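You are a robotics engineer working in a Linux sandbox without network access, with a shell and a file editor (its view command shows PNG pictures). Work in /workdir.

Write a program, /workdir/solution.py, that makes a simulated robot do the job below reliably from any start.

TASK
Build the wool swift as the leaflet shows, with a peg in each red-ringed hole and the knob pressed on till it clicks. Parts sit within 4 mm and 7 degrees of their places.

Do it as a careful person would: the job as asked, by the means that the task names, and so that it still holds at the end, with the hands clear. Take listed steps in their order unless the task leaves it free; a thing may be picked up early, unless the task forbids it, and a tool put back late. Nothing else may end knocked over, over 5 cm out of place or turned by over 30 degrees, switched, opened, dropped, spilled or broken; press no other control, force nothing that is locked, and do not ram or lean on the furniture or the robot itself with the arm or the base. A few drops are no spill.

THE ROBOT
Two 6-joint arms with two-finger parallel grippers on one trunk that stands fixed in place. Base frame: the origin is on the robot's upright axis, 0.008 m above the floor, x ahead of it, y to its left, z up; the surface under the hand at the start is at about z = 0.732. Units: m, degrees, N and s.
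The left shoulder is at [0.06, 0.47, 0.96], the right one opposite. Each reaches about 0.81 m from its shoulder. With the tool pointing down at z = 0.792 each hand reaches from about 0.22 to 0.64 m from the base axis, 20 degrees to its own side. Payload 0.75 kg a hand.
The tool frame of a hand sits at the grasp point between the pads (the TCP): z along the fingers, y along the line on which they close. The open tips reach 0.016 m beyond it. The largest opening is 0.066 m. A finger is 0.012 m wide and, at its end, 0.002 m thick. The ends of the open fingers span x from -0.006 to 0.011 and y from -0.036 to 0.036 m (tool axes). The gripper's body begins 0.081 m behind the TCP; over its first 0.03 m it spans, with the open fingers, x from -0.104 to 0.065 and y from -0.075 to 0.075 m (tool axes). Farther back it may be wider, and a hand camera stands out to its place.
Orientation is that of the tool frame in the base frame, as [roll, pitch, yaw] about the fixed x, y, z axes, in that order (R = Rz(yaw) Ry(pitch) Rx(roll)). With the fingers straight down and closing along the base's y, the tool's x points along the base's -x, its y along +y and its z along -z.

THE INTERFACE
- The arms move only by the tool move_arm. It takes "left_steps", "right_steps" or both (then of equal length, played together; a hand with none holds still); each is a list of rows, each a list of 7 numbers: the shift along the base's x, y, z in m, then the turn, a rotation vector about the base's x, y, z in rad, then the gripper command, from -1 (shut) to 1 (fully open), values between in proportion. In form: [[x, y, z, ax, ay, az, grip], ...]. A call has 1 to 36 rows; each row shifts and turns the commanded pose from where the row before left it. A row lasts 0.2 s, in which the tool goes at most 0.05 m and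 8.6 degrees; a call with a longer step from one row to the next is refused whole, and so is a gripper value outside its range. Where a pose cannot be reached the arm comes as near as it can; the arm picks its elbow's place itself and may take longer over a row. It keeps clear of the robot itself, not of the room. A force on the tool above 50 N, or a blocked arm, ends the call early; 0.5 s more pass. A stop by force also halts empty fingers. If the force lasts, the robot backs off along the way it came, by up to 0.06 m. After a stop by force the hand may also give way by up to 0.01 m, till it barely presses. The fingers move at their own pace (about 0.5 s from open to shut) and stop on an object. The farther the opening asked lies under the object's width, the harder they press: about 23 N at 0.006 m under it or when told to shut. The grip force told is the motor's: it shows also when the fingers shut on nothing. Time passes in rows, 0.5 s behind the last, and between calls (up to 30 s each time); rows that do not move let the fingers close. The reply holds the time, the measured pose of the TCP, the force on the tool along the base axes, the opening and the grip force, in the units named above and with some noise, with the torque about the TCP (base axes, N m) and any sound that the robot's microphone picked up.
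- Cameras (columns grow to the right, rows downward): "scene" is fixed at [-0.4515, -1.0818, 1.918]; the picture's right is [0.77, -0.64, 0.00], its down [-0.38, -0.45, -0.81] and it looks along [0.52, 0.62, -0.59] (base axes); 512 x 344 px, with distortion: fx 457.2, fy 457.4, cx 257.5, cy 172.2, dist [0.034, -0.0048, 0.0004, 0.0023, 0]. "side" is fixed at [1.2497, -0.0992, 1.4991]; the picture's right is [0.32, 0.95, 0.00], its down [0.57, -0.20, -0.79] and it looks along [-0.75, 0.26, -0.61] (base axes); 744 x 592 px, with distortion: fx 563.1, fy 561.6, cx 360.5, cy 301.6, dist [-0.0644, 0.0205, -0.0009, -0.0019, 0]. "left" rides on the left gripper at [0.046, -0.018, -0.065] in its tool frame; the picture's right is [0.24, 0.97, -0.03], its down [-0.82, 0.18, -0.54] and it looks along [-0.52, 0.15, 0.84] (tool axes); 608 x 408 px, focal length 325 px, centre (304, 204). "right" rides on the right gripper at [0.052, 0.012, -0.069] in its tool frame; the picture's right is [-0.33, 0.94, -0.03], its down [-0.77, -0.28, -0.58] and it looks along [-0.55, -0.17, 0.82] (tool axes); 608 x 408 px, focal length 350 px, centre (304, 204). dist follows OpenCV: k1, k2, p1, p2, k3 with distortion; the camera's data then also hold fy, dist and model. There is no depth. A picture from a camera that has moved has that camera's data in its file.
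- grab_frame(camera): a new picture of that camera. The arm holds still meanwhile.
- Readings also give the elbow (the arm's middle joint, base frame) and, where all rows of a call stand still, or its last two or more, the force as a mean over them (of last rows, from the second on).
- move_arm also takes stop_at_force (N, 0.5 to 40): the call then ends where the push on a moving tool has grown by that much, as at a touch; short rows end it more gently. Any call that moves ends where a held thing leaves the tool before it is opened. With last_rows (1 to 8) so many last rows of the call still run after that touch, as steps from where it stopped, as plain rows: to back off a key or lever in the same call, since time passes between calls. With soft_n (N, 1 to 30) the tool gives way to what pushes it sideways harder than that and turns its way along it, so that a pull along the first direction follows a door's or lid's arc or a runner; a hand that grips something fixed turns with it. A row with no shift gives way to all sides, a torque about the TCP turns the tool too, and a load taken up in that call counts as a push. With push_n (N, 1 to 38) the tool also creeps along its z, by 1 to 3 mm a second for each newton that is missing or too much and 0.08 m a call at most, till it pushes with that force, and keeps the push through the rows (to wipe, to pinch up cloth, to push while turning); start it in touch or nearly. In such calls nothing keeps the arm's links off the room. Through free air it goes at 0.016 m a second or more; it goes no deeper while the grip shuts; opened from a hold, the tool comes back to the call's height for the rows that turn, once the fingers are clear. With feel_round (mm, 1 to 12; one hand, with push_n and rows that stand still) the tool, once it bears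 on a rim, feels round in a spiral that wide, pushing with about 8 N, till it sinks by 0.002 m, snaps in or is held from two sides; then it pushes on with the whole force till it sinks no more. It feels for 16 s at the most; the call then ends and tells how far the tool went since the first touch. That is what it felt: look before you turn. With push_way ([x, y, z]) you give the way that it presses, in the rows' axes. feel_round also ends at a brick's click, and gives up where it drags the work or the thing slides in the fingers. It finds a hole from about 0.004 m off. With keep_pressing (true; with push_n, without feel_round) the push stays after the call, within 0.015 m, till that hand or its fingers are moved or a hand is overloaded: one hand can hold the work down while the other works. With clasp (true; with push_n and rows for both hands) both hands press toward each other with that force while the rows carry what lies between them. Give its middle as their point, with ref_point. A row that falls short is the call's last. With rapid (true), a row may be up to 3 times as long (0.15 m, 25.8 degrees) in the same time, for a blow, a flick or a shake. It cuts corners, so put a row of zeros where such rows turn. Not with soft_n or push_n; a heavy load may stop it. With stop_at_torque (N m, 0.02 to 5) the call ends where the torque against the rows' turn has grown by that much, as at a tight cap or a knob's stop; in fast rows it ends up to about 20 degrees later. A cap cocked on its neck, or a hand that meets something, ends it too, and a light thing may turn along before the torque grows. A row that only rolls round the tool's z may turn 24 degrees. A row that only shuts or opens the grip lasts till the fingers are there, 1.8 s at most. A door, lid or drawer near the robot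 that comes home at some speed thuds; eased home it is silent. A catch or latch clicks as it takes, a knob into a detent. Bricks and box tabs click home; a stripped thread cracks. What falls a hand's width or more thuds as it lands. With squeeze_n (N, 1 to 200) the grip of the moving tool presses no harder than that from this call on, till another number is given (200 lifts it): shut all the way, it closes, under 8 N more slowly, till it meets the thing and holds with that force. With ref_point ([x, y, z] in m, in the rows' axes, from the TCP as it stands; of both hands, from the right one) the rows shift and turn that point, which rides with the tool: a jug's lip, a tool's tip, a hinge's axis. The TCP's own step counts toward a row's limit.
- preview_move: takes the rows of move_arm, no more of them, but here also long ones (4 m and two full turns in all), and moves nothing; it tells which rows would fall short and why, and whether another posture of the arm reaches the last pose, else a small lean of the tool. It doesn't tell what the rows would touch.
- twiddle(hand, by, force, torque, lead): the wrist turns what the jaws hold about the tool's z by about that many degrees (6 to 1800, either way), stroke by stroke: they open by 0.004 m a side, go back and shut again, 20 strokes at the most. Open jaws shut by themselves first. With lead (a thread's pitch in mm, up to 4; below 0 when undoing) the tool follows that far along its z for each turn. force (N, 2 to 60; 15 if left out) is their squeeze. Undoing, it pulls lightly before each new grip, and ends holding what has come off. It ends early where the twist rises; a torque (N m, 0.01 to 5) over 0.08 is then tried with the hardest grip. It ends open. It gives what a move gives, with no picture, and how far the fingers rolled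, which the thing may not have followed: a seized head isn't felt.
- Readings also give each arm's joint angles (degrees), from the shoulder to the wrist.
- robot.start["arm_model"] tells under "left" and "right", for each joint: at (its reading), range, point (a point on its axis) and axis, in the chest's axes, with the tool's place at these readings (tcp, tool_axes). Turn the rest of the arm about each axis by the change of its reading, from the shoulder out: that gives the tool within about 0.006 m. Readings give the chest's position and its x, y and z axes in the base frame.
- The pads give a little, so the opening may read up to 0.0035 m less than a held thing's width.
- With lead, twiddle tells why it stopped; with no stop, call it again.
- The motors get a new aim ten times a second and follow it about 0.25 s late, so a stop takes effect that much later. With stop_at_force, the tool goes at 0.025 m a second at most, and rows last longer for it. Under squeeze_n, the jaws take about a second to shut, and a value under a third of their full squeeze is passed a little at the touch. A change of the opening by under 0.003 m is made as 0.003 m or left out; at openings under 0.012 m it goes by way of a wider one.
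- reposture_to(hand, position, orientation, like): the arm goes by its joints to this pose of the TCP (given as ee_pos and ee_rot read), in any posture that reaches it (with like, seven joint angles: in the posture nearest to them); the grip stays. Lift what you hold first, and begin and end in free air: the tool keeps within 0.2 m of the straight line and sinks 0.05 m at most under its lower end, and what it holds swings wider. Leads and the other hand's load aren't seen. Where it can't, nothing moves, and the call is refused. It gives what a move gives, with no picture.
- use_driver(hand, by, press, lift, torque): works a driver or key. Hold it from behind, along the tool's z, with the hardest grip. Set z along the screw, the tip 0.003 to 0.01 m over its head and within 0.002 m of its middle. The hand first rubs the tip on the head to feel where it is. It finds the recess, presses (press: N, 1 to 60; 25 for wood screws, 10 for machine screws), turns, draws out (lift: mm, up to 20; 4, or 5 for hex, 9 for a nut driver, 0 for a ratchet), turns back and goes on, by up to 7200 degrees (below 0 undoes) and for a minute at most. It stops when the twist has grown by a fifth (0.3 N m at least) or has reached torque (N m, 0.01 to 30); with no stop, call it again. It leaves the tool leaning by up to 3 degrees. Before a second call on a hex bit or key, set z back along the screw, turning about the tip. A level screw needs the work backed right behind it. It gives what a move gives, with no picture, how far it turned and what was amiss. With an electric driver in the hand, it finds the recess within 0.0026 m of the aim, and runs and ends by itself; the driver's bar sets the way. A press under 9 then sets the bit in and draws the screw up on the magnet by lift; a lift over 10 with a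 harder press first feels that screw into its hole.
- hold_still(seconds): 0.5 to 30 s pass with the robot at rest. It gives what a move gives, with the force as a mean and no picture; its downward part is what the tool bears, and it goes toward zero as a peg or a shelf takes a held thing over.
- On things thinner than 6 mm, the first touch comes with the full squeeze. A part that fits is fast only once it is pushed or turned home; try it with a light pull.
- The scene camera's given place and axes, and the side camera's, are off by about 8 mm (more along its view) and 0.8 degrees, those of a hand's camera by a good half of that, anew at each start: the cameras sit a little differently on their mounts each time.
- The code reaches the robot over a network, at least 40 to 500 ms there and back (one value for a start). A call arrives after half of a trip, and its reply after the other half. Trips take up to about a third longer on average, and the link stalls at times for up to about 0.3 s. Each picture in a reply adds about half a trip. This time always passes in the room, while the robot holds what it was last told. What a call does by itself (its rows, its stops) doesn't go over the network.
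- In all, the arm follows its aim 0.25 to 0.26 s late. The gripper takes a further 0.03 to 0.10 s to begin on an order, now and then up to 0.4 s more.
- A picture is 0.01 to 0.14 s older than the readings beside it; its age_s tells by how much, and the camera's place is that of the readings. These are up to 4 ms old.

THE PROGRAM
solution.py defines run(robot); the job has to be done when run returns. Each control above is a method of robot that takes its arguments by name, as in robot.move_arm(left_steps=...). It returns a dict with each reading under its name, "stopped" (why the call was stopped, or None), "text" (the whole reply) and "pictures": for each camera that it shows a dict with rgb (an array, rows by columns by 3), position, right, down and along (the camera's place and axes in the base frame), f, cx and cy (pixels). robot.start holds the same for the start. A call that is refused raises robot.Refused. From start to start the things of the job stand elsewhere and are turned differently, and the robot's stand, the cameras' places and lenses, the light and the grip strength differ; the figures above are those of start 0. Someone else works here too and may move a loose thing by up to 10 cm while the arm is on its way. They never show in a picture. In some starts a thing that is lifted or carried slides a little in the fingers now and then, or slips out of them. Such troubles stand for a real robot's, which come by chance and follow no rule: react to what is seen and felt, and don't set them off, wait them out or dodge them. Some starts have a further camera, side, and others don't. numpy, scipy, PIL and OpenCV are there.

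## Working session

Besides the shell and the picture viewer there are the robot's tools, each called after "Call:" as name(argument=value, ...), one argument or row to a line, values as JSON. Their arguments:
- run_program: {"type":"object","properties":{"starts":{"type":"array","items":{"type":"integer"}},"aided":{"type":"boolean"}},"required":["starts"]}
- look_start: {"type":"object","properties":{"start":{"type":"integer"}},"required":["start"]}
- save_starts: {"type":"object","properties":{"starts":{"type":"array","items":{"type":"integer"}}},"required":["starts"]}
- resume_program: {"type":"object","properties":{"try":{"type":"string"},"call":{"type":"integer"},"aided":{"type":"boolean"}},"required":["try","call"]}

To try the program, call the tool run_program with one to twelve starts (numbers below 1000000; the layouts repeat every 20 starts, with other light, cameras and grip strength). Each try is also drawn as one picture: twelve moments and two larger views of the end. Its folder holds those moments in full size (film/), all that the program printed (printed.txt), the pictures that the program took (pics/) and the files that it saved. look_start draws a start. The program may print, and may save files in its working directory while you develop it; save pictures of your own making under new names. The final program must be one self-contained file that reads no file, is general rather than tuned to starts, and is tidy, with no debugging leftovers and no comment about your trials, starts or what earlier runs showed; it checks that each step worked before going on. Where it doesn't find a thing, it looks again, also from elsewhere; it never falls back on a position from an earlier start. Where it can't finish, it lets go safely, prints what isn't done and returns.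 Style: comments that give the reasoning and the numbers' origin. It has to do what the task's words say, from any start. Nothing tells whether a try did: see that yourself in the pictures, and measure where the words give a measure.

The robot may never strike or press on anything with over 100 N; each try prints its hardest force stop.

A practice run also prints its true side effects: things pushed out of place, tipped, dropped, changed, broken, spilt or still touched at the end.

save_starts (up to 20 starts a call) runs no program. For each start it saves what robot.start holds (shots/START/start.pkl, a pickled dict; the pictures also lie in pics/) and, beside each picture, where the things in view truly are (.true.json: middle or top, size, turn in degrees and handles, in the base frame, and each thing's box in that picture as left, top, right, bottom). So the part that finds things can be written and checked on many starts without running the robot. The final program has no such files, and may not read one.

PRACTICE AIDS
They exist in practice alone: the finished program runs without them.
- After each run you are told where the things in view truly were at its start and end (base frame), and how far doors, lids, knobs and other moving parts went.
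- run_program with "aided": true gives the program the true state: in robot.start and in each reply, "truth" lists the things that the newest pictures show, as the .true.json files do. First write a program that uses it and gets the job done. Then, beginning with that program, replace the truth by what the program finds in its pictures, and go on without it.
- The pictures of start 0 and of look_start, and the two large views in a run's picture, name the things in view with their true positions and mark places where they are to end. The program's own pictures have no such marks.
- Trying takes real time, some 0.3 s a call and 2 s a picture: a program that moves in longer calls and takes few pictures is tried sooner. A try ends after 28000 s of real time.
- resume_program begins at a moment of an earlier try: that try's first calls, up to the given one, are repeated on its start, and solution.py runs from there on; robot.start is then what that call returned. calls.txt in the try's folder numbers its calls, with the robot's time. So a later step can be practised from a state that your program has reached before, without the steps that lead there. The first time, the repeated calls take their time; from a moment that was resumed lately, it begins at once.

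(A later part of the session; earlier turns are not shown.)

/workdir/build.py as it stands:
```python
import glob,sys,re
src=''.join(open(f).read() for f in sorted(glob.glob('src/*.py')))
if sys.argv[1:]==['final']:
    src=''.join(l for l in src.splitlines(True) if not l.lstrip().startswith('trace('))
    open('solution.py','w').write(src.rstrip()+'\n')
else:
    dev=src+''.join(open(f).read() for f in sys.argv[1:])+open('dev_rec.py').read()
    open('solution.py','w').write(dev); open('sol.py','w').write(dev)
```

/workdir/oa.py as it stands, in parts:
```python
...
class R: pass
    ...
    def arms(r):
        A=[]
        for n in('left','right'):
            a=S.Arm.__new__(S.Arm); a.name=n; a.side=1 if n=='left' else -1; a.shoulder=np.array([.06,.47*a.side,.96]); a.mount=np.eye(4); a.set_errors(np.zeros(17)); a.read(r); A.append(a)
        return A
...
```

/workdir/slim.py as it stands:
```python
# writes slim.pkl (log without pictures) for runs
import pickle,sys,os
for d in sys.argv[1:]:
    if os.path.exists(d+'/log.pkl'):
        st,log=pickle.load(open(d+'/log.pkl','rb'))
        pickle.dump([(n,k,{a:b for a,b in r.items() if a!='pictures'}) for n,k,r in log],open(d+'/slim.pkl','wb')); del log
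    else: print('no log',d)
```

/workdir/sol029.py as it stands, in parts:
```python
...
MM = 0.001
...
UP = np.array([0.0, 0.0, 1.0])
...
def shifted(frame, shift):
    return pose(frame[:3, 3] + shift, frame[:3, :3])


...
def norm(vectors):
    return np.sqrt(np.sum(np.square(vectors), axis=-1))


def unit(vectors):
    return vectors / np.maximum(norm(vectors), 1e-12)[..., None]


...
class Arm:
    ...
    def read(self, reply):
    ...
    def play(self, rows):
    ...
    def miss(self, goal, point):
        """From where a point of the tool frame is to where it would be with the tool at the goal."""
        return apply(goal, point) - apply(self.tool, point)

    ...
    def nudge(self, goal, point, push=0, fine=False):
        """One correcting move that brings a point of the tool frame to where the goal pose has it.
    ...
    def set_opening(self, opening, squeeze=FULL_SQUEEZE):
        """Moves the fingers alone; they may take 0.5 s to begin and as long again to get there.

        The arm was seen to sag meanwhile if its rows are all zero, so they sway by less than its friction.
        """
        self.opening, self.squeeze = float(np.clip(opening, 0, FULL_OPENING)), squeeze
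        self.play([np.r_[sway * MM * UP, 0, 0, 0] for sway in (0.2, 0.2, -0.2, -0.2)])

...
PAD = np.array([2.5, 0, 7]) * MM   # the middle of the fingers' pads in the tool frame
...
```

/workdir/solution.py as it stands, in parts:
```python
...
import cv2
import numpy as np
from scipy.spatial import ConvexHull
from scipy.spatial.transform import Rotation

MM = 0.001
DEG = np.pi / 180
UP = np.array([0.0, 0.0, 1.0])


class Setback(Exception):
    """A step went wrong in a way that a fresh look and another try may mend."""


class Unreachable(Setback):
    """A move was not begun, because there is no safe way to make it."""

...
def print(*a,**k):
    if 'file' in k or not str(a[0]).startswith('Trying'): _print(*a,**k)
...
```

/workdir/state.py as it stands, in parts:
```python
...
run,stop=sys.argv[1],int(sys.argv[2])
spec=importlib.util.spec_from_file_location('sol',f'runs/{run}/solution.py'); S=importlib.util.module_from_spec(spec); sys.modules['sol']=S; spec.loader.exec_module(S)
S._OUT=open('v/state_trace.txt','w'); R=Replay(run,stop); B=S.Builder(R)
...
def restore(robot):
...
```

```bash
cd /workdir && export OMP_NUM_THREADS=1; for s in 181 183 184 187 194 197 199; do echo $s $(grep -e SETBACK runs/029_start$s/trace.txt | cut -c1-60); done; awk -F'[][]' '$2>=535 && $2<=580' runs/029_start186/trace.txt | grep -v -e doubts | cut -c1-150; cat tr.py
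```

```text
181
183 [233] SETBACK the left arm did not get there: stopped in row
184
187 [191] SETBACK the bush has moved [275] SETBACK the left arm did not get there: stopped in row
194 [540] SETBACK the left arm has no free way [606] SETBACK the left arm has no free way
197 [582] SETBACK the left arm has no free way [638] SETBACK the left arm has no free way
199 [70] SETBACK the left arm did not get there: stopped in row
[536]    move miss [-3.5  3.2 -2.4]
[537] hold peg 3 (0, 0, 0) support 0.579 state [-1.105  0.037 -0.263  0.202  0.397 -0.119  0.   ] doubt 0.298 #131
[537] refit dark arm support 0.473 moved [ 0.45  -0.387 -0.464] tilt 0.305 doubt 0.297 #132
[538] steady peg 3 cost 3.552 [ 77.4  51.2  58.5 -21.7  64.8 -17. ]
[539]    move miss [-3.1  2.9  0.8]
[542]    rest [-0.1 -1.7  7.5]
[543]    rest [ 0.2 -1.6  7.7]
[544]    rest [-0.1 -1.6  7.2]
[545]    rest [-0.1 -1.4  6.6]
[546]    rest [-0.8  0.2  3.5]
[547]    rest [-0.9  0.3  3.1]
[548]    rest [ 0.6 -0.9  3.4]
[549]    rest [ 0.5 -0.9  3. ]
[550]    rest [ 0.5 -0.9  3. ]
[551]    rest [-0.131  0.338  0.576]
[552]    rest [-0.129  0.238  0.475]
[553]    rest [-0.16   0.127  0.346]
[554]    rest [-0.16   0.127  0.346]
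[555]    rest [-0.283  0.608 -0.732]
[557] refit dark arm support 0.419 moved [ 0.056  0.236 -0.121] tilt 0.756 doubt 0.382 #133
[560]    sink 0 11.451 [1.027 0.495] [-5.0, -4.1, 3.7]
[561]    sink 0 5.804 [1.6 1.3] [-9.8, -10.8, 2.2]
[563]    sink 0 2.908 [0.603 0.192] [-5.6, -5.1, 1.8]
[564]    sink 0 1.46 [-0.391 -0.631] [-2.2, -0.9, 3.6]
[565]    sink 0 0.988 [-0.771 -1.018] [1.3, 2.4, 4.2]
[567]    rise [-0.3  1.5 -3.4]
[568]    rise [-0.3  1.6 -2. ]
[569]    rise [ 0.163  0.375 -0.058]
[570]    rise [ 0.7 -0.4  3.9]
[571] SETBACK the left arm has no free way
[575]    move miss [ 1.3 -2.5  4.8]
[576]    move miss [ 4.2  2.2 -0.2]
[577]    move miss [-1.4  1.8 -0.2]
[580]    move miss [-2.9 -1.1 -2.2]
# tr.py run lo hi [names] [x]: readings and truth by call (x: truth only)
import pickle,numpy as np,sys,os
run,lo,hi=sys.argv[1],int(sys.argv[2]),int(sys.argv[3]); names=sys.argv[4].split(',') if len(sys.argv)>4 else ['peg']; moves=len(sys.argv)<6
if not os.path.exists(f'runs/{run}/slim.pkl'): os.system(f'python slim.py runs/{run}')
log=pickle.load(open(f'runs/{run}/slim.pkl','rb')); last=None
for i in range(lo,min(hi,len(log))):
    n,k,r=log[i]
    t=[(x['name'][-3:],*[round(c*1000) for c in x['centre']],x.get('tilt'),int(x.get('yaw',0))) for x in r.get('truth') or [] if any(m in x['name'] for m in names)]
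    s=' '.join(str(x).replace(' ','').replace("'",'') for x in t if x not in (last or [])); last=t
    if n=='grab_frame' or not moves:
        if s: print(i,n[0],s)
    else:
        h='left' if 'left_steps' in k else 'right'; q=np.array(k[h+'_steps'])
        print(i,h[0],len(q),*(q[:,:3].sum(0)*1000).round(1),'g',round(q[-1,6],1),'->',*(np.array(r[h+'_ee_pos'])*1000).round(1),'F',*np.round(r[h+'_contact_force']).astype(int),'gap',r[h+'_finger_gap'],r[h+'_finger_force'],r.get('heard') or '',s)
```

```bash
cd /workdir && export OMP_NUM_THREADS=1; awk -F'[][]' '$2>=583 && $2<=628' runs/029_start191/trace.txt | grep -v -e doubts | cut -c1-170; python tr.py 029_start191 608 627 peg | cut -c1-260
```

```text
[583] steady peg 3 cost 2.432 [ 72.8  27.1 103.8 -31.   37.3   2.7]
[584]    move miss [-3.   1.1  0.5]
[587]    rest [-0.8 -2.2  6.7]
[588]    rest [-0.3 -3.7  7. ]
[589]    rest [-0.1 -2.   5.5]
[590]    rest [ 0.2 -1.7  5.3]
[591]    rest [-0.6 -0.6  4.4]
[592]    rest [-0.4 -1.   4.5]
[593]    rest [-0.1  0.3  3.2]
[594]    rest [0.427 0.14  1.008]
[595]    rest [0.119 0.14  0.907]
[596]    rest [1.16  0.279 0.712]
[597]    rest [ 1.119  0.94  -0.513]
[599] refit dark arm support 0.516 moved [-0.497 -0.533  0.034] tilt 0.907 doubt 0.32 #132
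[601]    sink 0 11.606 [ 0.21  -0.168] [3.5, 4.2, 3.3]
[602]    sink 0 7.81 [-0.345 -0.76 ] [3.7, 3.8, 3.7]
[603]    sink 0 3.404 [-0.357  0.573] [-3.3, -2.5, 1.3]
[604]    sink 0 -0.101 [0.196 0.918] [-4.4, -5.9, 3.6]
[606]    rise [ 1.2  1.7 -3.1]
[607]    rise [ 0.8  2.2 -3. ]
[608]    rise [-0.9  1.  -1.5]
[609]    rise [-1.   1.2 -1.6]
[610]    rise [-1.1  1.2 -1.3]
[611]    rise [-1.2  0.9 -0.1]
[612]    rise [-1.3  0.3  1. ]
[614]    move miss [ 3.9 -3.   0.2]
[616]    move miss [-2.7  2.  -0.1]
[618] hold peg 3 (0, 0, 0) support 0.528 state [ 1.9  0.2  1.5  0.3  0.1 -0.2  0. ] doubt 0.492 #133
[618] refit dark arm support 0.434 moved [-0.258  0.869  0.601] tilt 0.932 doubt 0.488 #134
[618] relevel -1.513
[620] hold peg 3 (0, 0, 0) support 0.526 state [ 0.13   0.075  0.15  -0.031 -0.076  0.01   0.   ] doubt 0.378 #135
[620] refit dark arm support 0.454 moved [0.009 0.061 0.328] tilt 1.119 doubt 0.483 #136
[620] ease to go -0.214 sunk 0.738 off [-0.7 -1.4] wanted -0.023 tilt 0.786 askew 0.876
[623] hold peg 3 (0, 0, 0) support 0.661 state [-2.4 -0.1 -2.  -0.  -0.4  0.   0. ] doubt 0.347 #137
[623] refit dark arm support 0.493 moved [ 0.128 -1.055 -0.609] tilt 0.392 doubt 0.497 #138
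[623] ease to go 0.493 sunk -0.18 off [-0.194 -0.262] wanted 0.577 tilt 0.129 askew 0.362
[627] refit dark arm support 0.189 moved [-0.851 -0.835  0.375] tilt 1.371 doubt 1.21 #139
[627] refit peg 3 support 0.09 moved [ 1.7 -2.6 -1.6] tilt 2.2 doubt 0.428 #140
[627] SETBACK the peg 3 is not seen in its seat
[628]    move miss [ 3.5 -3.   0.4]
608 l 1 0.3 -0.3 0.9 g -1.0 -> 256.6 42.5 820.5 F -1 5 -2 gap 0.0 17.4  (peg,297,47,846,0,-92) (peg,511,-125,803,0,23) (peg,383,166,845,0,-95) (peg,502,79,845,0,131)
609 l 1 0.3 -0.4 0.7 g -1.0 -> 256.5 42.5 820.8 F -1 4 -2 gap 0.0 17.4  (peg,383,166,845,0,-96)
610 l 1 0.4 -0.4 0.9 g -1.0 -> 256.4 42.1 822.0 F -3 7 -2 gap 0.0 17.3  (peg,297,46,847,1,-92)
611 l 1 0.4 -0.3 0.9 g -1.0 -> 256.3 41.5 823.0 F -1 6 -2 gap 0.0 17.6  (peg,297,46,848,1,-91) (peg,502,79,844,0,131)
612 l 5 0.5 -1.3 18.3 g -1.0 -> 257.0 42.0 831.1 F 1 3 -7 gap 0.0 17.8  
613 l 20 57.7 348.0 142.3 g -1.0 -> 318.9 379.4 990.2 F 10 -4 1 gap 0.0 17.4  
615 l 12 153.5 -211.0 -92.2 g -1.0 -> 466.2 173.6 899.1 F -12 5 2 gap 0.0 17.5  (peg,502,79,843,0,131)
616 l 4 0.0 0.0 0.0 g 1.0 -> 467.3 173.0 898.2 F -12 4 1 gap 0.066 0.0  
620 r 1 1.6 2.1 13.5 g -1.0 -> 501.5 78.7 850.4 F 5 6 1 gap 0.0111 5.5  (peg,297,44,847,1,-90) (peg,502,81,845,0,131)
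621 g (peg,297,43,846,0,-90)
623 r 4 0.0 0.0 0.0 g 0.3 -> 502.4 78.5 849.9 F 5 5 0 gap 0.0432 0.1  (peg,311,22,850,14,-29) (peg,273,131,760,89,-80) (peg,524,148,760,89,35)
624 r 7 -23.3 -42.0 65.1 g 0.3 -> 478.0 39.1 904.0 F 12 14 -1 gap 0.0432 0.0  (peg,311,22,851,15,-30)
```

```bash
cd /workdir && export OMP_NUM_THREADS=1; ls exp*.py; awk -F'[][]' '$2>=1005 && $2<=1045' runs/029_start191/trace.txt | grep -v -e doubts -e "move miss" | cut -c1-170; python tr.py 029_start191 1034 1041 peg,knob | cut -c1-260
```

```text
exp1.py
exp10.py
exp11.py
exp12.py
exp13.py
exp2.py
exp3.py
exp4.py
exp5.py
exp6.py
exp7.py
exp8.py
exp9.py
[1009] refit cross foot support 0.648 moved [-2.6 -0.4 -0.2] tilt 0.377 doubt 0.317 #236
[1009] refit dark arm support 0.592 moved [ 2.7 -0.2 -0.1] tilt 0.241 doubt 0.139 #237
[1009] refit light arm support 0.65 moved [ 0.05   0.306 -0.073] tilt 0.044 doubt 0.145 #238
[1009] refit peg 4 support 0.515 moved [ 0.216 -0.343 -0.153] tilt 0.257 doubt 0.216 #239
[1009] seated? peg 4 [ 0.408 -0.603  0.648] tilt 0.257 turn 0.121
[1009] refit peg 3 support 0.601 moved [ 0.854 -0.302 -0.884] tilt 0.419 doubt 0.365 #240
[1009] seated? peg 3 [ 0.361 -0.306 -0.68 ] tilt 0.419 turn 0.783
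[1009] refit peg 2 support 0.041 moved [ 2.8 -0.   0.1] tilt 1.409 doubt 0.416 #241
[1009] refit peg 1 support 0.015 moved [ 0.7  1.6 -0.5] tilt 4.508 doubt 0.415 #242
[1013] refit peg 1 support 0.109 moved [-1.2 -2.3  0.9] tilt 4.523 doubt 0.329 #243
[1023]    candidate peg 1 [ 0.441 -0.099  0.753] support 0.323 tilt 0.465 [120.4  80.7  56.9] True
[1023]    candidate peg 1 [ 0.44  -0.077  0.753] support 0.166 tilt 4.775 [190.9 143.8  85.1] True
[1023]    candidate peg 1 [ 0.441 -0.099  0.743] support 0.243 tilt 1.505 [132.8 106.1  80.7] False
[1023]    candidate peg 1 [ 0.429 -0.114  0.743] support 0.15 tilt 1.503 [170.6 122.9 106.6] False
[1023]    candidate peg 1 [ 0.441 -0.099  0.772] support 0.247 tilt 4.671 [123.2  79.6  56.6] True
[1023]    candidate peg 1 [ 0.425 -0.035  0.772] support 0.172 tilt 2.85 [174.6 134.4 117. ] False
[1023]    candidate peg 1 [ 0.44  -0.078  0.776] support 0.23 tilt 1.509 [230.7 203.6 130. ] False
[1023]    candidate peg 1 [ 0.441 -0.092  0.776] support 0.155 tilt 4.341 [183.5 135.3 108.6] True
[1023]    candidate peg 1 [ 0.425 -0.039  0.776] support 0.175 tilt 2.536 [174.3 130.9 113.7] False
[1023]    candidate peg 1 [ 0.44  -0.057  0.776] support 0.159 tilt 2.841 [198.8 158.8 111.3] False
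[1023]    candidate peg 1 [ 0.441 -0.092  0.808] support 0.26 tilt 3.902 [234.2 215.6 167.2] True
[1023]    candidate peg 1 [ 0.425 -0.095  0.753] support 0.216 tilt 0.673 [171.6 123.9 108.9] True
[1023]    candidate peg 1 [ 0.461 -0.155  0.753] support 0.159 tilt 0.172 [176.4 126.9 108.9] True
[1023]    candidate peg 1 [ 0.426 -0.123  0.753] support 0.322 tilt 2.625 [173.  125.4 109.9] True
[1023]    candidate peg 1 [ 0.428 -0.138  0.753] support 0.299 tilt 2.53 [172.3 122.6 105.7] True
[1023]    candidate peg 1 [ 0.441 -0.099  0.753] support 0.327 tilt 0.643 [119.9  80.   55.1] True
[1023]    candidate peg 1 [ 0.429 -0.102  0.753] support 0.337 tilt 4.218 [172.6 124.2 110. ] True
[1023]    candidate peg 1 [ 0.426 -0.128  0.743] support 0.348 tilt 2.973 [171.8 124.3 108.9] False
[1023]    candidate peg 1 [ 0.429 -0.176  0.743] support 0.284 tilt 1.563 [172.6 122.8 107.1] False
[1023]    candidate peg 1 [ 0.441 -0.099  0.743] support 0.264 tilt 5.835 [140.5 105.6  75.9] False
[1023]    candidate peg 1 [ 0.429 -0.114  0.743] support 0.15 tilt 1.507 [170.4 122.6 106.4] False
[1023]    candidate peg 1 [ 0.429 -0.128  0.743] support 0.349 tilt 2.952 [171.6 124.5 108.9] False
[1023]    candidate peg 1 [ 0.443 -0.111  0.772] support 0.224 tilt 0.566 [0. 0. 0.] False
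[1023]    candidate peg 1 [ 0.461 -0.11   0.772] support 0.193 tilt 0.233 [171.3 122.9 105. ] True
[1023]    candidate peg 1 [ 0.441 -0.098  0.772] support 0.273 tilt 5.671 [120.   76.2  53.2] True
[1023]    candidate peg 1 [ 0.428 -0.065  0.772] support 0.195 tilt 3.063 [171.3 125.  108.5] True
[1023]    candidate peg 1 [ 0.428 -0.062  0.776] support 0.16 tilt 5.743 [171.4 125.  109.1] True
[1023]    candidate peg 1 [ 0.44  -0.077  0.776] support 0.191 tilt 1.54 [230.8 204.9 130.8] False
[1023]    candidate peg 1 [ 0.441 -0.092  0.776] support 0.153 tilt 4.321 [183.1 134.7 108.7] True
[1023]    candidate peg 1 [ 0.44  -0.057  0.776] support 0.196 tilt 5.02 [197.6 157.3 108.6] False
[1023]    candidate peg 1 [ 0.426 -0.078  0.776] support 0.208 tilt 12.088 [170.9 122.1 104.8] True
[1023]    candidate peg 1 [ 0.437 -0.098  0.808] support 0.257 tilt 2.386 [237.9 233.5 185.8] True
[1023]    candidate peg 1 [ 0.44  -0.059  0.808] support 0.33 tilt 0.306 [200.1 124.2  87.3] True
[1023]    candidate peg 1 [ 0.431 -0.071  0.808] support 0.215 tilt 7.931 [153.2  93.6  54.9] True
[1023]    candidate peg 1 [ 0.44  -0.053  0.808] support 0.463 tilt 3.119 [190.8 106.4  73.8] False
[1023]    candidate peg 1 [ 0.441 -0.092  0.808] support 0.253 tilt 3.907 [234.2 215.7 167.4] True
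[1023]    candidate peg 1 [ 0.439 -0.132  0.754] support 0.418 tilt 1.299 [113.3  68.7  44.2] True
[1023]    candidate peg 1 [ 0.443 -0.196  0.754] support 0.456 tilt 1.65 [93.8 95.3 70.2] True
[1023]    candidate peg 1 [0.356 0.169 0.761] support 0.469 tilt 89.149 [238.2 235.2 205.2] True
[1023]    candidate peg 1 [0.246 0.163 0.761] support 0.179 tilt 91.943 [239.1 234.8 205.3] True
[1023]    candidate peg 1 [ 0.292 -0.092  0.761] support 0.23 tilt 86.58 [164.  125.8  85.7] True
[1023]    candidate peg 1 [0.357 0.147 0.747] support 0.472 tilt 89.068 [238.2 235.3 205.8] True
[1023]    candidate peg 1 [ 0.296 -0.101  0.752] support 0.188 tilt 87.338 [158.9 120.5  81.1] False
[1023]    candidate peg 1 [ 0.306 -0.066  0.776] support 0.232 tilt 93.246 [169.8 130.7  92.6] True
[1023]    candidate peg 1 [0.416 0.051 0.776] support 0.19 tilt 86.654 [126.1  79.8  50.9] False
[1023]    candidate peg 1 [0.381 0.056 0.781] support 0.234 tilt 87.98 [58.1 44.  27.6] False
[1023]    candidate peg 1 [0.42  0.047 0.785] support 0.197 tilt 92.17 [51.3 38.9 24.6] True
[1023]    candidate peg 1 [0.358 0.154 0.785] support 0.282 tilt 88.936 [0. 0. 0.] False
[1023]    candidate peg 1 [ 0.451 -0.027  0.785] support 0.297 tilt 87.533 [113.7  75.6  62.2] False
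[1023]    candidate peg 1 [0.413 0.078 0.785] support 0.235 tilt 96.13 [33.2 29.3 15.3] False
[1023]    candidate peg 1 [ 0.426 -0.094  0.757] support 0.288 tilt 79.625 [241.5 231.3 209.5] True
[1023]    candidate peg 1 [ 0.428 -0.114  0.757] support 0.385 tilt 80.294 [237.  229.1 206.9] False
[1023]    candidate peg 1 [ 0.425 -0.082  0.757] support 0.192 tilt 83.225 [242.3 231.9 209.8] True
[1023]    candidate peg 1 [ 0.433 -0.229  0.757] support 0.265 tilt 73.551 [241.7 231.5 209.6] False
[1023]    candidate peg 1 [ 0.433 -0.229  0.761] support 0.339 tilt 91.831 [239.  229.  207.6] False
[1023]    candidate peg 1 [ 0.429 -0.15   0.761] support 0.152 tilt 98.733 [241.5 231.7 210.9] False
[1023]    candidate peg 1 [ 0.433 -0.19   0.785] support 0.333 tilt 105.873 [240.9 230.1 208.1] True
[1023]    candidate peg 1 [ 0.433 -0.164  0.785] support 0.285 tilt 103.044 [242.6 231.4 210.1] True
[1023]    candidate peg 1 [ 0.431 -0.176  0.785] support 0.266 tilt 105.353 [242.6 231.  209. ] True
[1023]    candidate peg 1 [ 0.433 -0.247  0.752] support 0.28 tilt 87.978 [168.2 167.  152. ] False
[1023]    candidate peg 1 [ 0.434 -0.208  0.776] support 0.388 tilt 107.779 [240.9 230.3 208.2] False
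[1023]    candidate peg 1 [ 0.445 -0.191  0.776] support 0.338 tilt 74.786 [153.9 113.   77.8] True
[1023]    candidate peg 1 [ 0.44  -0.096  0.805] support 0.375 tilt 105.844 [0. 0. 0.] False
[1023]    candidate peg 1 [ 0.515 -0.064  0.805] support 0.164 tilt 105.411 [0. 0. 0.] False
[1023]    candidate peg 1 [ 0.436 -0.072  0.805] support 0.359 tilt 103.717 [100.4  74.8  46.3] True
[1023]    candidate peg 1 [ 0.434 -0.063  0.805] support 0.335 tilt 106.732 [0. 0. 0.] False
[1023]    candidate peg 1 [ 0.431 -0.113  0.817] support 0.238 tilt 93.674 [239.1 229.3 204.1] True
[1023]    candidate peg 1 [ 0.445 -0.134  0.817] support 0.327 tilt 91.016 [197.9 142.   83.3] True
[1027] refit peg 1 support 0.558 moved [ 0.018 -0.246 -0.038] tilt 88.895 doubt 0.314 #244
[1027] seated? peg 1 [ -9.2  -6.5 -35.8] tilt 88.895 turn 0.168
[1027] plan peg 1 cost 6.63
[1027] grip peg 1 left at [ 4.8  0.  52.8] lean -60.0 play 26.0 take [ 63.5  25.9 123.2 -59.6  30.1 110.3]
[1030] refit peg 1 support 0.581 moved [-0.127  0.041  0.054] tilt 89.054 doubt 0.523 #245
[1030] refit peg 1 support 0.593 moved [ 0.042 -0.017 -0.013] tilt 89.11 doubt 0.249 #246
[1035] refit peg 1 support 0.538 moved [-0.119 -0.039 -0.248] tilt 89.121 doubt 0.43 #247
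[1035] refit peg 1 support 0.596 moved [0.101 0.023 0.058] tilt 89.16 doubt 0.215 #248
[1035] take miss [ 0.6 -0.7  1.2]
[1036] gap 10.8 11.99
[1037] put [22.1 42.  88.2 53.8 87.2 44. ]
[1038] REPLY move_arm None ['heard: pop']
[1042] hold peg 1 (0, 0, 0) support 0.508 state [-2.8  0.2  2.6 -0.2 20.3 -0.2  0. ] doubt 0.379 #249
[1042] refit light arm support 0.534 moved [-0.   2.4  0.3] tilt 0.293 doubt 0.32 #250
[1043] steady peg 1 cost 2.355 [ 33.   42.2  79.4  42.8  54.3 -11.2]
1034 g (peg,345,-91,759,89,73) (peg,435,-38,845,0,29) (peg,303,156,760,89,86) (peg,497,96,845,0,-120) (nob,399,60,821,1,145)
1035 l 4 0.0 0.0 0.0 g -1.0 -> 308.5 165.4 770.9 F -4 6 4 gap 0.0108 22.7  (peg,304,156,760,89,87)
1036 l 7 -0.5 -1.6 40.9 g -1.0 -> 308.0 164.9 800.9 F 4 -6 -6 gap 0.0108 22.0  (peg,437,-40,842,3,29) (peg,304,156,790,89,86) (peg,499,93,845,3,-120)
1037 l 32 66.0 8.7 66.6 g -1.0 -> 376.0 168.9 880.1 F 3 -2 3 gap 0.0105 22.1 pop (peg,491,-37,760,89,-141) (peg,363,157,870,20,-151) (peg,480,159,760,89,31) (nob,398,63,822,3,118)
1038 l 4 0.0 0.0 0.0 g -1.0 -> 375.5 169.0 879.5 F 0 0 3 gap 0.0111 5.9  (peg,363,158,870,20,-151)
1040 r 19 -6.5 474.8 -33.6 g 1.0 -> 313.3 91.8 951.7 F -5 -14 -1 gap 0.066 0.0  
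```

```bash
cd /workdir && sed -n 620,626p runs/029_start191/calls.txt | cut -c1-120; cat > mkrel.py <<'E'
# mkrel.py "python body": writes a raw experiment as solution.py
import sys
open('solution.py','w').write('''import numpy as np
def run(robot):
    last=[]
    def show(tag,r,h='right'):
        nonlocal last
        t=[(x['name'][-3:],*[round(c*1000) for c in x['centre']],x.get('tilt'),int(x.get('yaw',0))) for x in r.get('truth') or [] if any(m in x['name'] for m in ('peg','arm','knob'))]
        print(tag,*(np.array(r[h+'_ee_pos'])*1000).round(1),'gap',r[h+'_finger_gap'],r[h+'_finger_force'],r.get('heard') or '',' '.join(str(x).replace(' ','').replace("'",'') for x in t if x not in last)); last=t
    def op(mm,sq=200,sway=(.2,.2,-.2,-.2),h='right'):
        show(f'op{mm}/{sq}',robot.move_arm(**{h+'_steps':[[0,0,s/1000,0,0,0,2*mm/66-1] for s in sway]},squeeze_n=sq),h)
    def mv(d,mm=0,sq=4,n=1,h='right'):
        show(f'mv{d}',robot.move_arm(**{h+'_steps':[[*[x/1000/n for x in d],0,0,0,2*mm/66-1]]*n},squeeze_n=sq),h)
    def wait(s): show(f'wait{s}',robot.hold_still(seconds=s))
    def pic(h='right'): show('pic',robot.grab_frame(camera=h))
    pic('left')
    '''+sys.argv[1].replace('\n','\n    ')+'\n')
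E
python mkrel.py "wait(2); op(0,4); op(43); wait(1); pic('left')"
```

```text
620 1036.4 s grab_frame
621 1037.6 s move_arm
622 1037.9 s grab_frame
623 1038.4 s grab_frame
624 1040.9 s move_arm
625 1043.2 s move_arm
626 1043.5 s grab_frame
```

Call:
resume_program(
  try="029_start191",
  call=623,
  aided=true,
)

```text
start 191: the program crashed; ended at 1039 s after 1 calls; force stops 0; side effects: swift peg4 is still touched; picture: runs/030_start191/film.png
truly, at the start (base frame, m): swift foot middle [0.484, 0.023, 0.763], turned -112.0 degrees; cross foot middle [0.378, 0.357, 0.763], turned -177.0 degrees; steel spindle middle [0.325, -0.114, 0.783], turned 49.0 degrees; nylon bush middle [0.543, -0.06, 0.759], turned -49.0 degrees; swift arm middle [0.378, 0.412, 0.761], turned 179.0 degrees; swift arm middle [0.346, 0.579, 0.758], turned 50.0 degrees; skein peg middle [0.437, -0.13, 0.803], turned -86.0 degrees; skein peg middle [0.511, -0.125, 0.803], turned 23.0 degrees; skein peg middle [0.441, -0.195, 0.803], turned -71.0 degrees; skein peg middle [0.515, -0.19, 0.803], turned 155.0 degrees; red knob middle [0.29, -0.039, 0.763], turned 24.0 degrees; green work board middle [0.379, 0.126, 0.757], turned -86.0 degrees
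truly, at the end (base frame, m): swift foot middle [0.401, 0.061, 0.763], turned -120.0 degrees; cross foot middle [0.401, 0.061, 0.763], turned 150.0 degrees; nylon bush middle [0.401, 0.062, 0.781], turned 3.0 degrees; swift arm middle [0.4, 0.062, 0.798], turned 99.0 degrees; swift arm middle [0.399, 0.062, 0.798], turned 11.0 degrees; skein peg middle [0.297, 0.043, 0.846], turned -90.0 degrees; skein peg middle [0.511, -0.125, 0.803], turned 23.0 degrees; skein peg middle [0.383, 0.166, 0.845], turned -96.0 degrees; skein peg middle [0.502, 0.081, 0.845], turned 131.0 degrees; red knob middle [0.399, 0.063, 0.821], turned 136.0 degrees; green work board middle [0.379, 0.126, 0.757], turned -86.0 degrees; yellow long-sleeved top middle [0.686, -0.031, 0.771], its own corners (two of the hem, then the upper outer ends) [[0.657, -0.114, 0.744], [0.606, 0.025, 0.746], [0.675, 0.064, 0.753], [0.706, -0.027, 0.746]], the middle of its top edge [0.724, -0.001, 0.766], 17% lying open; green shorts middle [0.673, 0.265, 0.774], its own corners (two of the hem, then the upper outer ends) [[0.724, 0.229, 0.743], [0.697, 0.337, 0.744], [0.719, 0.355, 0.768], [0.767, 0.229, 0.747]], the middle of its top edge [0.676, 0.351, 0.788], 20% lying open
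Traceback (most recent call last):
  File "solution.py", line 14, in run
    pic('left')
    ~~~^^^^^^^^
  File "solution.py", line 13, in pic
    def pic(h='right'): show('pic',robot.grab_frame(camera=h))
                        ~~~~^^^^^^^^^^^^^^^^^^^^^^^^^^^^^^^^^^
  File "solution.py", line 7, in show
    print(tag,*(np.array(r[h+'_ee_pos'])*1000).round(1),'gap',r[h+'_finger_gap'],r[h+'_finger_force'],r.get('heard') or '',' '.join(str(x).replace(' ','').replace("'",'') for x in t if x not in last)); last=t
                         ~^^^^^^^^^^^^^
KeyError: 'right_ee_pos'
```

```bash
cd /workdir && python - <<'E'
s=open('mkrel.py').read()
s=s.replace("        print(tag,*(np","        r={h+'_ee_pos':[],h+'_finger_gap':'',h+'_finger_force':'',**r}\n        print(tag,*(np")
open('mkrel.py','w').write(s)
E
python mkrel.py "wait(2); op(0,4); op(43); wait(1); pic('left')"; python tr.py 029_start191 597 624 peg,arm,knob,bush | cut -c1-250
```

```text
597 g (ush,401,62,781,0,3) (arm,400,63,798,0,100) (arm,400,63,798,0,9) (peg,297,46,845,0,-91) (peg,511,-125,803,0,23) (peg,382,166,845,0,-95) (peg,501,79,868,1,131) (nob,399,64,821,3,136)
599 r 2 0.2 -0.6 -9.7 g -1.0 -> 501.8 77.6 867.8 F 4 3 4 gap 0.0111 5.4  (peg,503,80,862,0,131)
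600 r 1 0.2 0.2 -4.6 g -1.0 -> 501.7 77.9 863.9 F 4 4 3 gap 0.0111 5.7  (peg,503,80,858,0,131)
601 r 1 0.1 -0.0 -3.6 g -1.0 -> 502.2 78.4 860.1 F 4 4 4 gap 0.0111 5.5  (peg,503,80,854,0,131) (nob,399,63,821,3,136)
602 r 1 -0.1 -0.1 -3.5 g -1.0 -> 502.2 77.3 855.7 F -3 -2 1 gap 0.0111 6.0  (arm,400,63,798,1,9) (peg,297,46,845,1,-91) (peg,503,80,850,0,131)
603 r 1 -0.1 0.2 -3.9 g -1.0 -> 501.8 77.2 852.2 F -4 -6 4 gap 0.0111 5.5  (arm,400,63,798,0,9) (peg,296,46,845,0,-91) (peg,503,79,846,0,131)
604 r 2 0.8 -0.1 -0.8 g -1.0 -> 501.8 77.2 852.0 F -12 -14 4 gap 0.0111 5.9  
605 l 1 -1.1 -2.8 3.7 g -1.0 -> 258.8 43.2 819.0 F 0 3 -1 gap 0.0 16.8  (arm,400,63,798,1,9) (peg,296,47,845,1,-92) (peg,503,79,846,1,131)
606 l 1 -0.4 -0.7 0.9 g -1.0 -> 258.4 43.6 819.1 F 1 4 -1 gap 0.0 17.5  
607 l 1 -0.3 -0.7 0.8 g -1.0 -> 256.7 42.3 820.6 F 0 8 -2 gap 0.0 17.0  (arm,400,63,798,0,99) (arm,400,63,798,0,9) (peg,297,46,846,0,-91) (peg,383,166,845,0,-95) (peg,502,79,845,0,131) (nob,399,64,821,3,136)
608 l 1 0.3 -0.3 0.9 g -1.0 -> 256.6 42.5 820.5 F -1 5 -2 gap 0.0 17.4  (peg,297,47,846,0,-92)
609 l 1 0.3 -0.4 0.7 g -1.0 -> 256.5 42.5 820.8 F -1 4 -2 gap 0.0 17.4  (peg,383,166,845,0,-96)
610 l 1 0.4 -0.4 0.9 g -1.0 -> 256.4 42.1 822.0 F -3 7 -2 gap 0.0 17.3  (arm,399,63,798,1,9) (peg,297,46,847,1,-92)
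611 l 1 0.4 -0.3 0.9 g -1.0 -> 256.3 41.5 823.0 F -1 6 -2 gap 0.0 17.6  (arm,400,62,798,0,99) (arm,399,62,798,1,9) (peg,297,46,848,1,-91) (peg,502,79,844,0,131)
612 l 5 0.5 -1.3 18.3 g -1.0 -> 257.0 42.0 831.1 F 1 3 -7 gap 0.0 17.8  
613 l 20 57.7 348.0 142.3 g -1.0 -> 318.9 379.4 990.2 F 10 -4 1 gap 0.0 17.4  
615 l 12 153.5 -211.0 -92.2 g -1.0 -> 466.2 173.6 899.1 F -12 5 2 gap 0.0 17.5  (peg,502,79,843,0,131) (nob,399,64,821,4,136)
616 l 4 0.0 0.0 0.0 g 1.0 -> 467.3 173.0 898.2 F -12 4 1 gap 0.066 0.0  (nob,399,64,821,3,136)
620 r 1 1.6 2.1 13.5 g -1.0 -> 501.5 78.7 850.4 F 5 6 1 gap 0.0111 5.5  (arm,399,62,798,1,10) (peg,297,44,847,1,-90) (peg,502,81,845,0,131) (nob,399,63,821,3,136)
621 g (arm,399,62,798,0,11) (peg,297,43,846,0,-90)
623 r 4 0.0 0.0 0.0 g 0.3 -> 502.4 78.5 849.9 F 5 5 0 gap 0.0432 0.1  (ush,399,60,781,0,8) (arm,399,60,798,0,109) (arm,399,60,798,1,19) (peg,311,22,850,14,-29) (peg,273,131,760,89,-80) (peg,524,148,760,89,35) (nob,398,61,821,2,141)
```

Call:
resume_program(
  try="029_start191",
  call=623,
  aided=true,
)

```text
start 191: the program ran to its end; ended at 1048 s after 6 calls; force stops 0; side effects: the hand isn't clear of swift peg4; swift peg1 was dropped, not set down; picture: runs/031_start191/film.png
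truly, at the start (base frame, m): swift foot middle [0.484, 0.023, 0.763], turned -112.0 degrees; cross foot middle [0.378, 0.357, 0.763], turned -177.0 degrees; steel spindle middle [0.325, -0.114, 0.783], turned 49.0 degrees; nylon bush middle [0.543, -0.06, 0.759], turned -49.0 degrees; swift arm middle [0.378, 0.412, 0.761], turned 179.0 degrees; swift arm middle [0.346, 0.579, 0.758], turned 50.0 degrees; skein peg middle [0.437, -0.13, 0.803], turned -86.0 degrees; skein peg middle [0.511, -0.125, 0.803], turned 23.0 degrees; skein peg middle [0.441, -0.195, 0.803], turned -71.0 degrees; skein peg middle [0.515, -0.19, 0.803], turned 155.0 degrees; red knob middle [0.29, -0.039, 0.763], turned 24.0 degrees; green work board middle [0.379, 0.126, 0.757], turned -86.0 degrees
truly, at the end (base frame, m): swift foot middle [0.4, 0.062, 0.763], turned -120.0 degrees; cross foot middle [0.4, 0.061, 0.763], turned 150.0 degrees; nylon bush middle [0.401, 0.061, 0.781], turned -3.0 degrees; swift arm middle [0.4, 0.061, 0.798], turned 90.0 degrees; swift arm middle [0.4, 0.061, 0.798], turned 0.0 degrees; skein peg middle [0.478, 0.013, 0.78], turned -109.0 degrees; skein peg middle [0.511, -0.125, 0.803], turned 23.0 degrees; skein peg middle [0.378, 0.298, 0.76], turned 1.0 degrees; skein peg middle [0.497, 0.069, 0.85], turned 151.0 degrees; red knob middle [0.4, 0.061, 0.821], turned 114.0 degrees; green work board middle [0.379, 0.126, 0.757], turned -86.0 degrees; yellow long-sleeved top middle [0.686, -0.031, 0.771], its own corners (two of the hem, then the upper outer ends) [[0.657, -0.114, 0.744], [0.606, 0.025, 0.746], [0.675, 0.064, 0.753], [0.706, -0.027, 0.746]], the middle of its top edge [0.724, -0.001, 0.766], 17% lying open; green shorts middle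 [0.673, 0.265, 0.774], its own corners (two of the hem, then the upper outer ends) [[0.724, 0.229, 0.743], [0.697, 0.337, 0.744], [0.719, 0.355, 0.768], [0.767, 0.229, 0.747]], the middle of its top edge [0.676, 0.351, 0.788], 20% lying open
pic gap    (arm,400,62,798,0,99) (arm,399,62,798,0,11) (peg,297,43,846,0,-90) (peg,511,-125,803,0,23) (peg,383,166,845,0,-96) (peg,502,81,845,0,131) (nob,399,63,821,3,136)
wait2 501.4 78.9 850.7 gap 0.0111 6.0  (peg,382,166,845,0,-96)
op0/4 501.4 78.9 850.7 gap 0.0111 5.9  
op43/200 502.1 77.8 849.4 gap 0.0432 0.0 thud (arm,400,61,798,0,90) (arm,400,61,798,0,0) (peg,478,13,780,92,-109) (peg,379,298,760,89,1) (peg,497,69,850,14,151) (nob,401,61,821,1,114)
wait1 502.1 77.8 849.4 gap 0.0432 0.0  (peg,378,298,760,89,1) (nob,400,61,821,0,114)
pic gap
```

```bash
cd /workdir; python mkrel.py "op(43,4); op(43,4); wait(1); pic('left')"
```

```text
(no output)
```

Call:
resume_program(
  try="029_start191",
  call=623,
  aided=true,
)

```text
start 191: the program ran to its end; ended at 1045 s after 5 calls; force stops 0; side effects: none; picture: runs/032_start191/film.png
truly, at the start (base frame, m): swift foot middle [0.484, 0.023, 0.763], turned -112.0 degrees; cross foot middle [0.378, 0.357, 0.763], turned -177.0 degrees; steel spindle middle [0.325, -0.114, 0.783], turned 49.0 degrees; nylon bush middle [0.543, -0.06, 0.759], turned -49.0 degrees; swift arm middle [0.378, 0.412, 0.761], turned 179.0 degrees; swift arm middle [0.346, 0.579, 0.758], turned 50.0 degrees; skein peg middle [0.437, -0.13, 0.803], turned -86.0 degrees; skein peg middle [0.511, -0.125, 0.803], turned 23.0 degrees; skein peg middle [0.441, -0.195, 0.803], turned -71.0 degrees; skein peg middle [0.515, -0.19, 0.803], turned 155.0 degrees; red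 knob middle [0.29, -0.039, 0.763], turned 24.0 degrees; green work board middle [0.379, 0.126, 0.757], turned -86.0 degrees
truly, at the end (base frame, m): swift foot middle [0.401, 0.061, 0.763], turned -120.0 degrees; cross foot middle [0.401, 0.061, 0.763], turned 150.0 degrees; nylon bush middle [0.401, 0.061, 0.781], turned 7.0 degrees; swift arm middle [0.401, 0.06, 0.798], turned 111.0 degrees; swift arm middle [0.401, 0.06, 0.798], turned 20.0 degrees; skein peg middle [0.296, -0.03, 0.76], turned -53.0 degrees; skein peg middle [0.511, -0.125, 0.803], turned 23.0 degrees; skein peg middle [0.43, 0.174, 0.759], turned 161.0 degrees; skein peg middle [0.54, 0.029, 0.758], turned -61.0 degrees; red knob middle [0.4, 0.059, 0.821], turned 145.0 degrees; green work board middle [0.379, 0.126, 0.757], turned -86.0 degrees; yellow long-sleeved top middle [0.686, -0.031, 0.771], its own corners (two of the hem, then the upper outer ends) [[0.657, -0.114, 0.744], [0.606, 0.025, 0.746], [0.675, 0.064, 0.753], [0.706, -0.027, 0.746]], the middle of its top edge [0.724, -0.001, 0.766], 17% lying open; green shorts middle [0.673, 0.265, 0.774], its own corners (two of the hem, then the upper outer ends) [[0.724, 0.229, 0.743], [0.697, 0.337, 0.744], [0.719, 0.355, 0.768], [0.767, 0.229, 0.747]], the middle of its top edge [0.676, 0.351, 0.788], 20% lying open
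pic gap    (arm,400,62,798,0,99) (arm,399,62,798,0,11) (peg,297,43,846,0,-90) (peg,511,-125,803,0,23) (peg,383,166,845,0,-96) (peg,502,81,845,0,131) (nob,399,63,821,3,136)
op43/4 502.4 78.4 849.8 gap 0.0432 0.1  (arm,402,62,798,1,108) (arm,402,62,799,1,21) (peg,305,30,847,7,-129) (peg,430,174,760,89,162) (peg,528,53,765,106,122) (nob,402,62,821,1,141)
op43/4 502.4 78.4 849.8 gap 0.0432 0.1  (arm,401,60,798,0,111) (arm,401,60,798,0,20) (peg,296,-30,760,89,-53) (peg,430,174,759,89,161) (peg,540,29,758,92,-61) (nob,400,59,821,2,145)
wait1 502.4 78.4 849.8 gap 0.0432 0.0  
pic gap
```

```bash
cd /workdir; python mkrel.py "for _ in range(3): mv([.6,0.1,0])
wait(1); op(43,4); op(43,4); pic('left')"
```

```text
(no output)
```

Call:
resume_program(
  try="029_start191",
  call=623,
  aided=true,
)

```text
start 191: the program ran to its end; ended at 1048 s after 8 calls; force stops 0; side effects: the hand isn't clear of swift peg4; picture: runs/033_start191/film.png
truly, at the start (base frame, m): swift foot middle [0.484, 0.023, 0.763], turned -112.0 degrees; cross foot middle [0.378, 0.357, 0.763], turned -177.0 degrees; steel spindle middle [0.325, -0.114, 0.783], turned 49.0 degrees; nylon bush middle [0.543, -0.06, 0.759], turned -49.0 degrees; swift arm middle [0.378, 0.412, 0.761], turned 179.0 degrees; swift arm middle [0.346, 0.579, 0.758], turned 50.0 degrees; skein peg middle [0.437, -0.13, 0.803], turned -86.0 degrees; skein peg middle [0.511, -0.125, 0.803], turned 23.0 degrees; skein peg middle [0.441, -0.195, 0.803], turned -71.0 degrees; skein peg middle [0.515, -0.19, 0.803], turned 155.0 degrees; red knob middle [0.29, -0.039, 0.763], turned 24.0 degrees; green work board middle [0.379, 0.126, 0.757], turned -86.0 degrees
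truly, at the end (base frame, m): swift foot middle [0.401, 0.061, 0.763], turned -120.0 degrees; cross foot middle [0.401, 0.061, 0.763], turned 150.0 degrees; nylon bush middle [0.401, 0.062, 0.781], turned 3.0 degrees; swift arm middle [0.4, 0.062, 0.798], turned 99.0 degrees; swift arm middle [0.399, 0.062, 0.798], turned 11.0 degrees; skein peg middle [0.296, 0.043, 0.845], turned -90.0 degrees; skein peg middle [0.511, -0.125, 0.803], turned 23.0 degrees; skein peg middle [0.382, 0.166, 0.845], turned -96.0 degrees; skein peg middle [0.502, 0.081, 0.846], turned 132.0 degrees; red knob middle [0.399, 0.063, 0.821], turned 136.0 degrees; green work board middle [0.379, 0.126, 0.757], turned -86.0 degrees; yellow long-sleeved top middle [0.686, -0.031, 0.771], its own corners (two of the hem, then the upper outer ends) [[0.657, -0.114, 0.744], [0.606, 0.025, 0.746], [0.675, 0.064, 0.753], [0.706, -0.027, 0.746]], the middle of its top edge [0.724, -0.001, 0.766], 17% lying open; green shorts middle [0.673, 0.265, 0.774], its own corners (two of the hem, then the upper outer ends) [[0.724, 0.229, 0.743], [0.697, 0.337, 0.744], [0.719, 0.355, 0.768], [0.767, 0.229, 0.747]], the middle of its top edge [0.676, 0.351, 0.788], 20% lying open
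pic gap    (arm,400,62,798,0,99) (arm,399,62,798,0,11) (peg,297,43,846,0,-90) (peg,511,-125,803,0,23) (peg,383,166,845,0,-96) (peg,502,81,845,0,131) (nob,399,63,821,3,136)
mv[0.6, 0.1, 0] 501.3 78.9 850.7 gap 0.0111 5.8  (peg,382,166,845,0,-96)
mv[0.6, 0.1, 0] 501.3 78.9 850.7 gap 0.0111 5.0  
mv[0.6, 0.1, 0] 501.4 79.0 851.0 gap 0.0111 5.9  
wait1 501.4 79.0 851.0 gap 0.0111 5.8  
op43/4 502.0 78.9 852.0 gap 0.0432 0.1  (peg,296,43,845,0,-90) (peg,502,81,846,0,132)
op43/4 502.0 78.9 852.0 gap 0.0432 0.0  
pic gap
```

```bash
cd /workdir && export OMP_NUM_THREADS=1; (python state.py 029_start191 623 | tail -1) & python rel.py "029*" | cut -c1-200; wait; cat > exp14.py <<'E'


def run(robot):
    B=restore(robot); a=B.arms[1]; u=unit(np.array([.102,.019,0]))
    def T():
        t=a.reply.get('truth') or []; P=[x for x in t if 'peg' in x['name']]; A=[x for x in t if 'arm' in x['name']]
        near=lambda q:min(P,key=lambda x:norm(np.array(x['centre'])-q))
        return near([.502,.081,.845]),near([.297,.043,.845]),A[-1],any(x['tilt']>8 for x in P)
    def st():
        p,o,A,boom=T(); return f"{p['centre'][2]*1e3-845:.0f},{o['centre'][2]*1e3-845:.0f},x{A['centre'][0]*1e3-400:.0f},T{p['tilt']}{A['tilt']}"
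    def go(goal,tol=.4*MM):
        tip=a.hold[:3,3]; extra=np.zeros(3)
        for _ in range(8):
            m=a.miss(goal,tip)
            if abs(m[2])<tol and norm(m[:2])<.7*MM: break
            a.nudge(shifted(goal,extra),tip,fine=True); extra[2]+=np.clip(a.miss(goal,tip)[2],-.5*MM,.5*MM)
    robot.grab_frame(camera='left')
    for _ in range(3): a.play([np.r_[.6*MM,.1*MM,0,0,0,0]]); a.command=shifted(a.command,[.6*MM,.1*MM,0])
    a.set_opening(20*MM,4); home=a.tool
    for r,z in SERIES:
        go(home); a.set_opening(0,4); a.set_opening(0,4); h=a.tool
        if T()[3]: print('BOOM at grip'); return
        go(shifted(h,(r*u+z*UP)*MM)); m=-a.miss(h,a.hold[:3,3])/MM; s=st(); h=a.tool
        if T()[3]: print('BOOM at move',r,z); return
        a.set_opening(20*MM,4)
        print(f'r{m@u:.1f} z{m[2]:.1f} [{s}] dz{-a.miss(h,PAD)[2]/MM:.1f}','BOOM' if T()[3] else '',end=' | ')
        if T()[3]: return
E
echo "SERIES=[(r,1.5) for r in (1,-1,2,-2,2,-2,3,-3,3,-3,4,-4,4,-4)]+[(0,z) for z in (-.5,2.5,-.5,3,-1,3,-1,3.5,-1,3.5,-1.5,4,-1.5,4,-2,5,-2,5,-3,6)]" > ser.py; python build.py st_029_start191_623.py exp14.py ser.py
```

```text
029 181 e1.6/0.9:T0 e1.3/1.6:T2
029 183 e2.3/0.6:T1 e1.4/0.5:T1 e2.4/0.3:T0
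029 184 e1.9/0.4:T1 e1.4/1.1:T1
029 186 e2.0/0.2:T0 e0.8/1.3:T1 s:T6 BOOM e2.0/0.6:T1 s:T89 e1.6/0.7:T1
029 187 e0.6/0.3:T0 e1.6/0.1:T0 e0.8/1.6:T2 e-0.6/0.9:T1
029 191 e1.9/0.5:T0 e1.4/1.4:T2 e0.5/0.1:T0 BOOM e2.2/0.4:T0 e0.3/1.1:T1
029 194 e1.6/0.8:T0 s:T1 e2.1/1.0:T1 e0.9/0.8:T0
029 196 e2.3/0.7:T0 s:T1 e1.8/0.7:T1 e1.8/0.5:T1
029 197 e1.6/0.8:T1 s:T1 e2.0/0.7:T1
029 199 e2.0/0.4:T0 e1.9/0.5:T0
replayed to 623
```

Call:
resume_program(
  try="029_start191",
  call=623,
  aided=true,
)

```text
start 191: the program ran to its end; ended at 1050 s after 7 calls; force stops 0; side effects: swift peg4 is still touched; picture: runs/034_start191/film.png
truly, at the start (base frame, m): swift foot middle [0.484, 0.023, 0.763], turned -112.0 degrees; cross foot middle [0.378, 0.357, 0.763], turned -177.0 degrees; steel spindle middle [0.325, -0.114, 0.783], turned 49.0 degrees; nylon bush middle [0.543, -0.06, 0.759], turned -49.0 degrees; swift arm middle [0.378, 0.412, 0.761], turned 179.0 degrees; swift arm middle [0.346, 0.579, 0.758], turned 50.0 degrees; skein peg middle [0.437, -0.13, 0.803], turned -86.0 degrees; skein peg middle [0.511, -0.125, 0.803], turned 23.0 degrees; skein peg middle [0.441, -0.195, 0.803], turned -71.0 degrees; skein peg middle [0.515, -0.19, 0.803], turned 155.0 degrees; red knob middle [0.29, -0.039, 0.763], turned 24.0 degrees; green work board middle [0.379, 0.126, 0.757], turned -86.0 degrees
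truly, at the end (base frame, m): swift foot middle [0.4, 0.061, 0.763], turned -120.0 degrees; cross foot middle [0.4, 0.061, 0.763], turned 150.0 degrees; nylon bush middle [0.399, 0.061, 0.781], turned 4.0 degrees; swift arm middle [0.398, 0.061, 0.798], turned 98.0 degrees; swift arm middle [0.398, 0.061, 0.798], turned 7.0 degrees; skein peg middle [0.407, -0.143, 0.76], turned -11.0 degrees; skein peg middle [0.511, -0.125, 0.803], turned 23.0 degrees; skein peg middle [0.384, 0.154, 0.85], turned -127.0 degrees; skein peg middle [0.493, 0.06, 0.849], turned 125.0 degrees; red knob middle [0.396, 0.06, 0.821], turned 142.0 degrees; green work board middle [0.379, 0.126, 0.757], turned -86.0 degrees; yellow long-sleeved top middle [0.686, -0.031, 0.771], its own corners (two of the hem, then the upper outer ends) [[0.657, -0.114, 0.744], [0.606, 0.025, 0.746], [0.675, 0.064, 0.753], [0.706, -0.027, 0.746]], the middle of its top edge [0.724, -0.001, 0.766], 17% lying open; green shorts middle [0.673, 0.265, 0.774], its own corners (two of the hem, then the upper outer ends) [[0.724, 0.229, 0.743], [0.697, 0.337, 0.744], [0.719, 0.355, 0.768], [0.767, 0.229, 0.747]], the middle of its top edge [0.676, 0.351, 0.788], 20% lying open
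BOOM at grip
```

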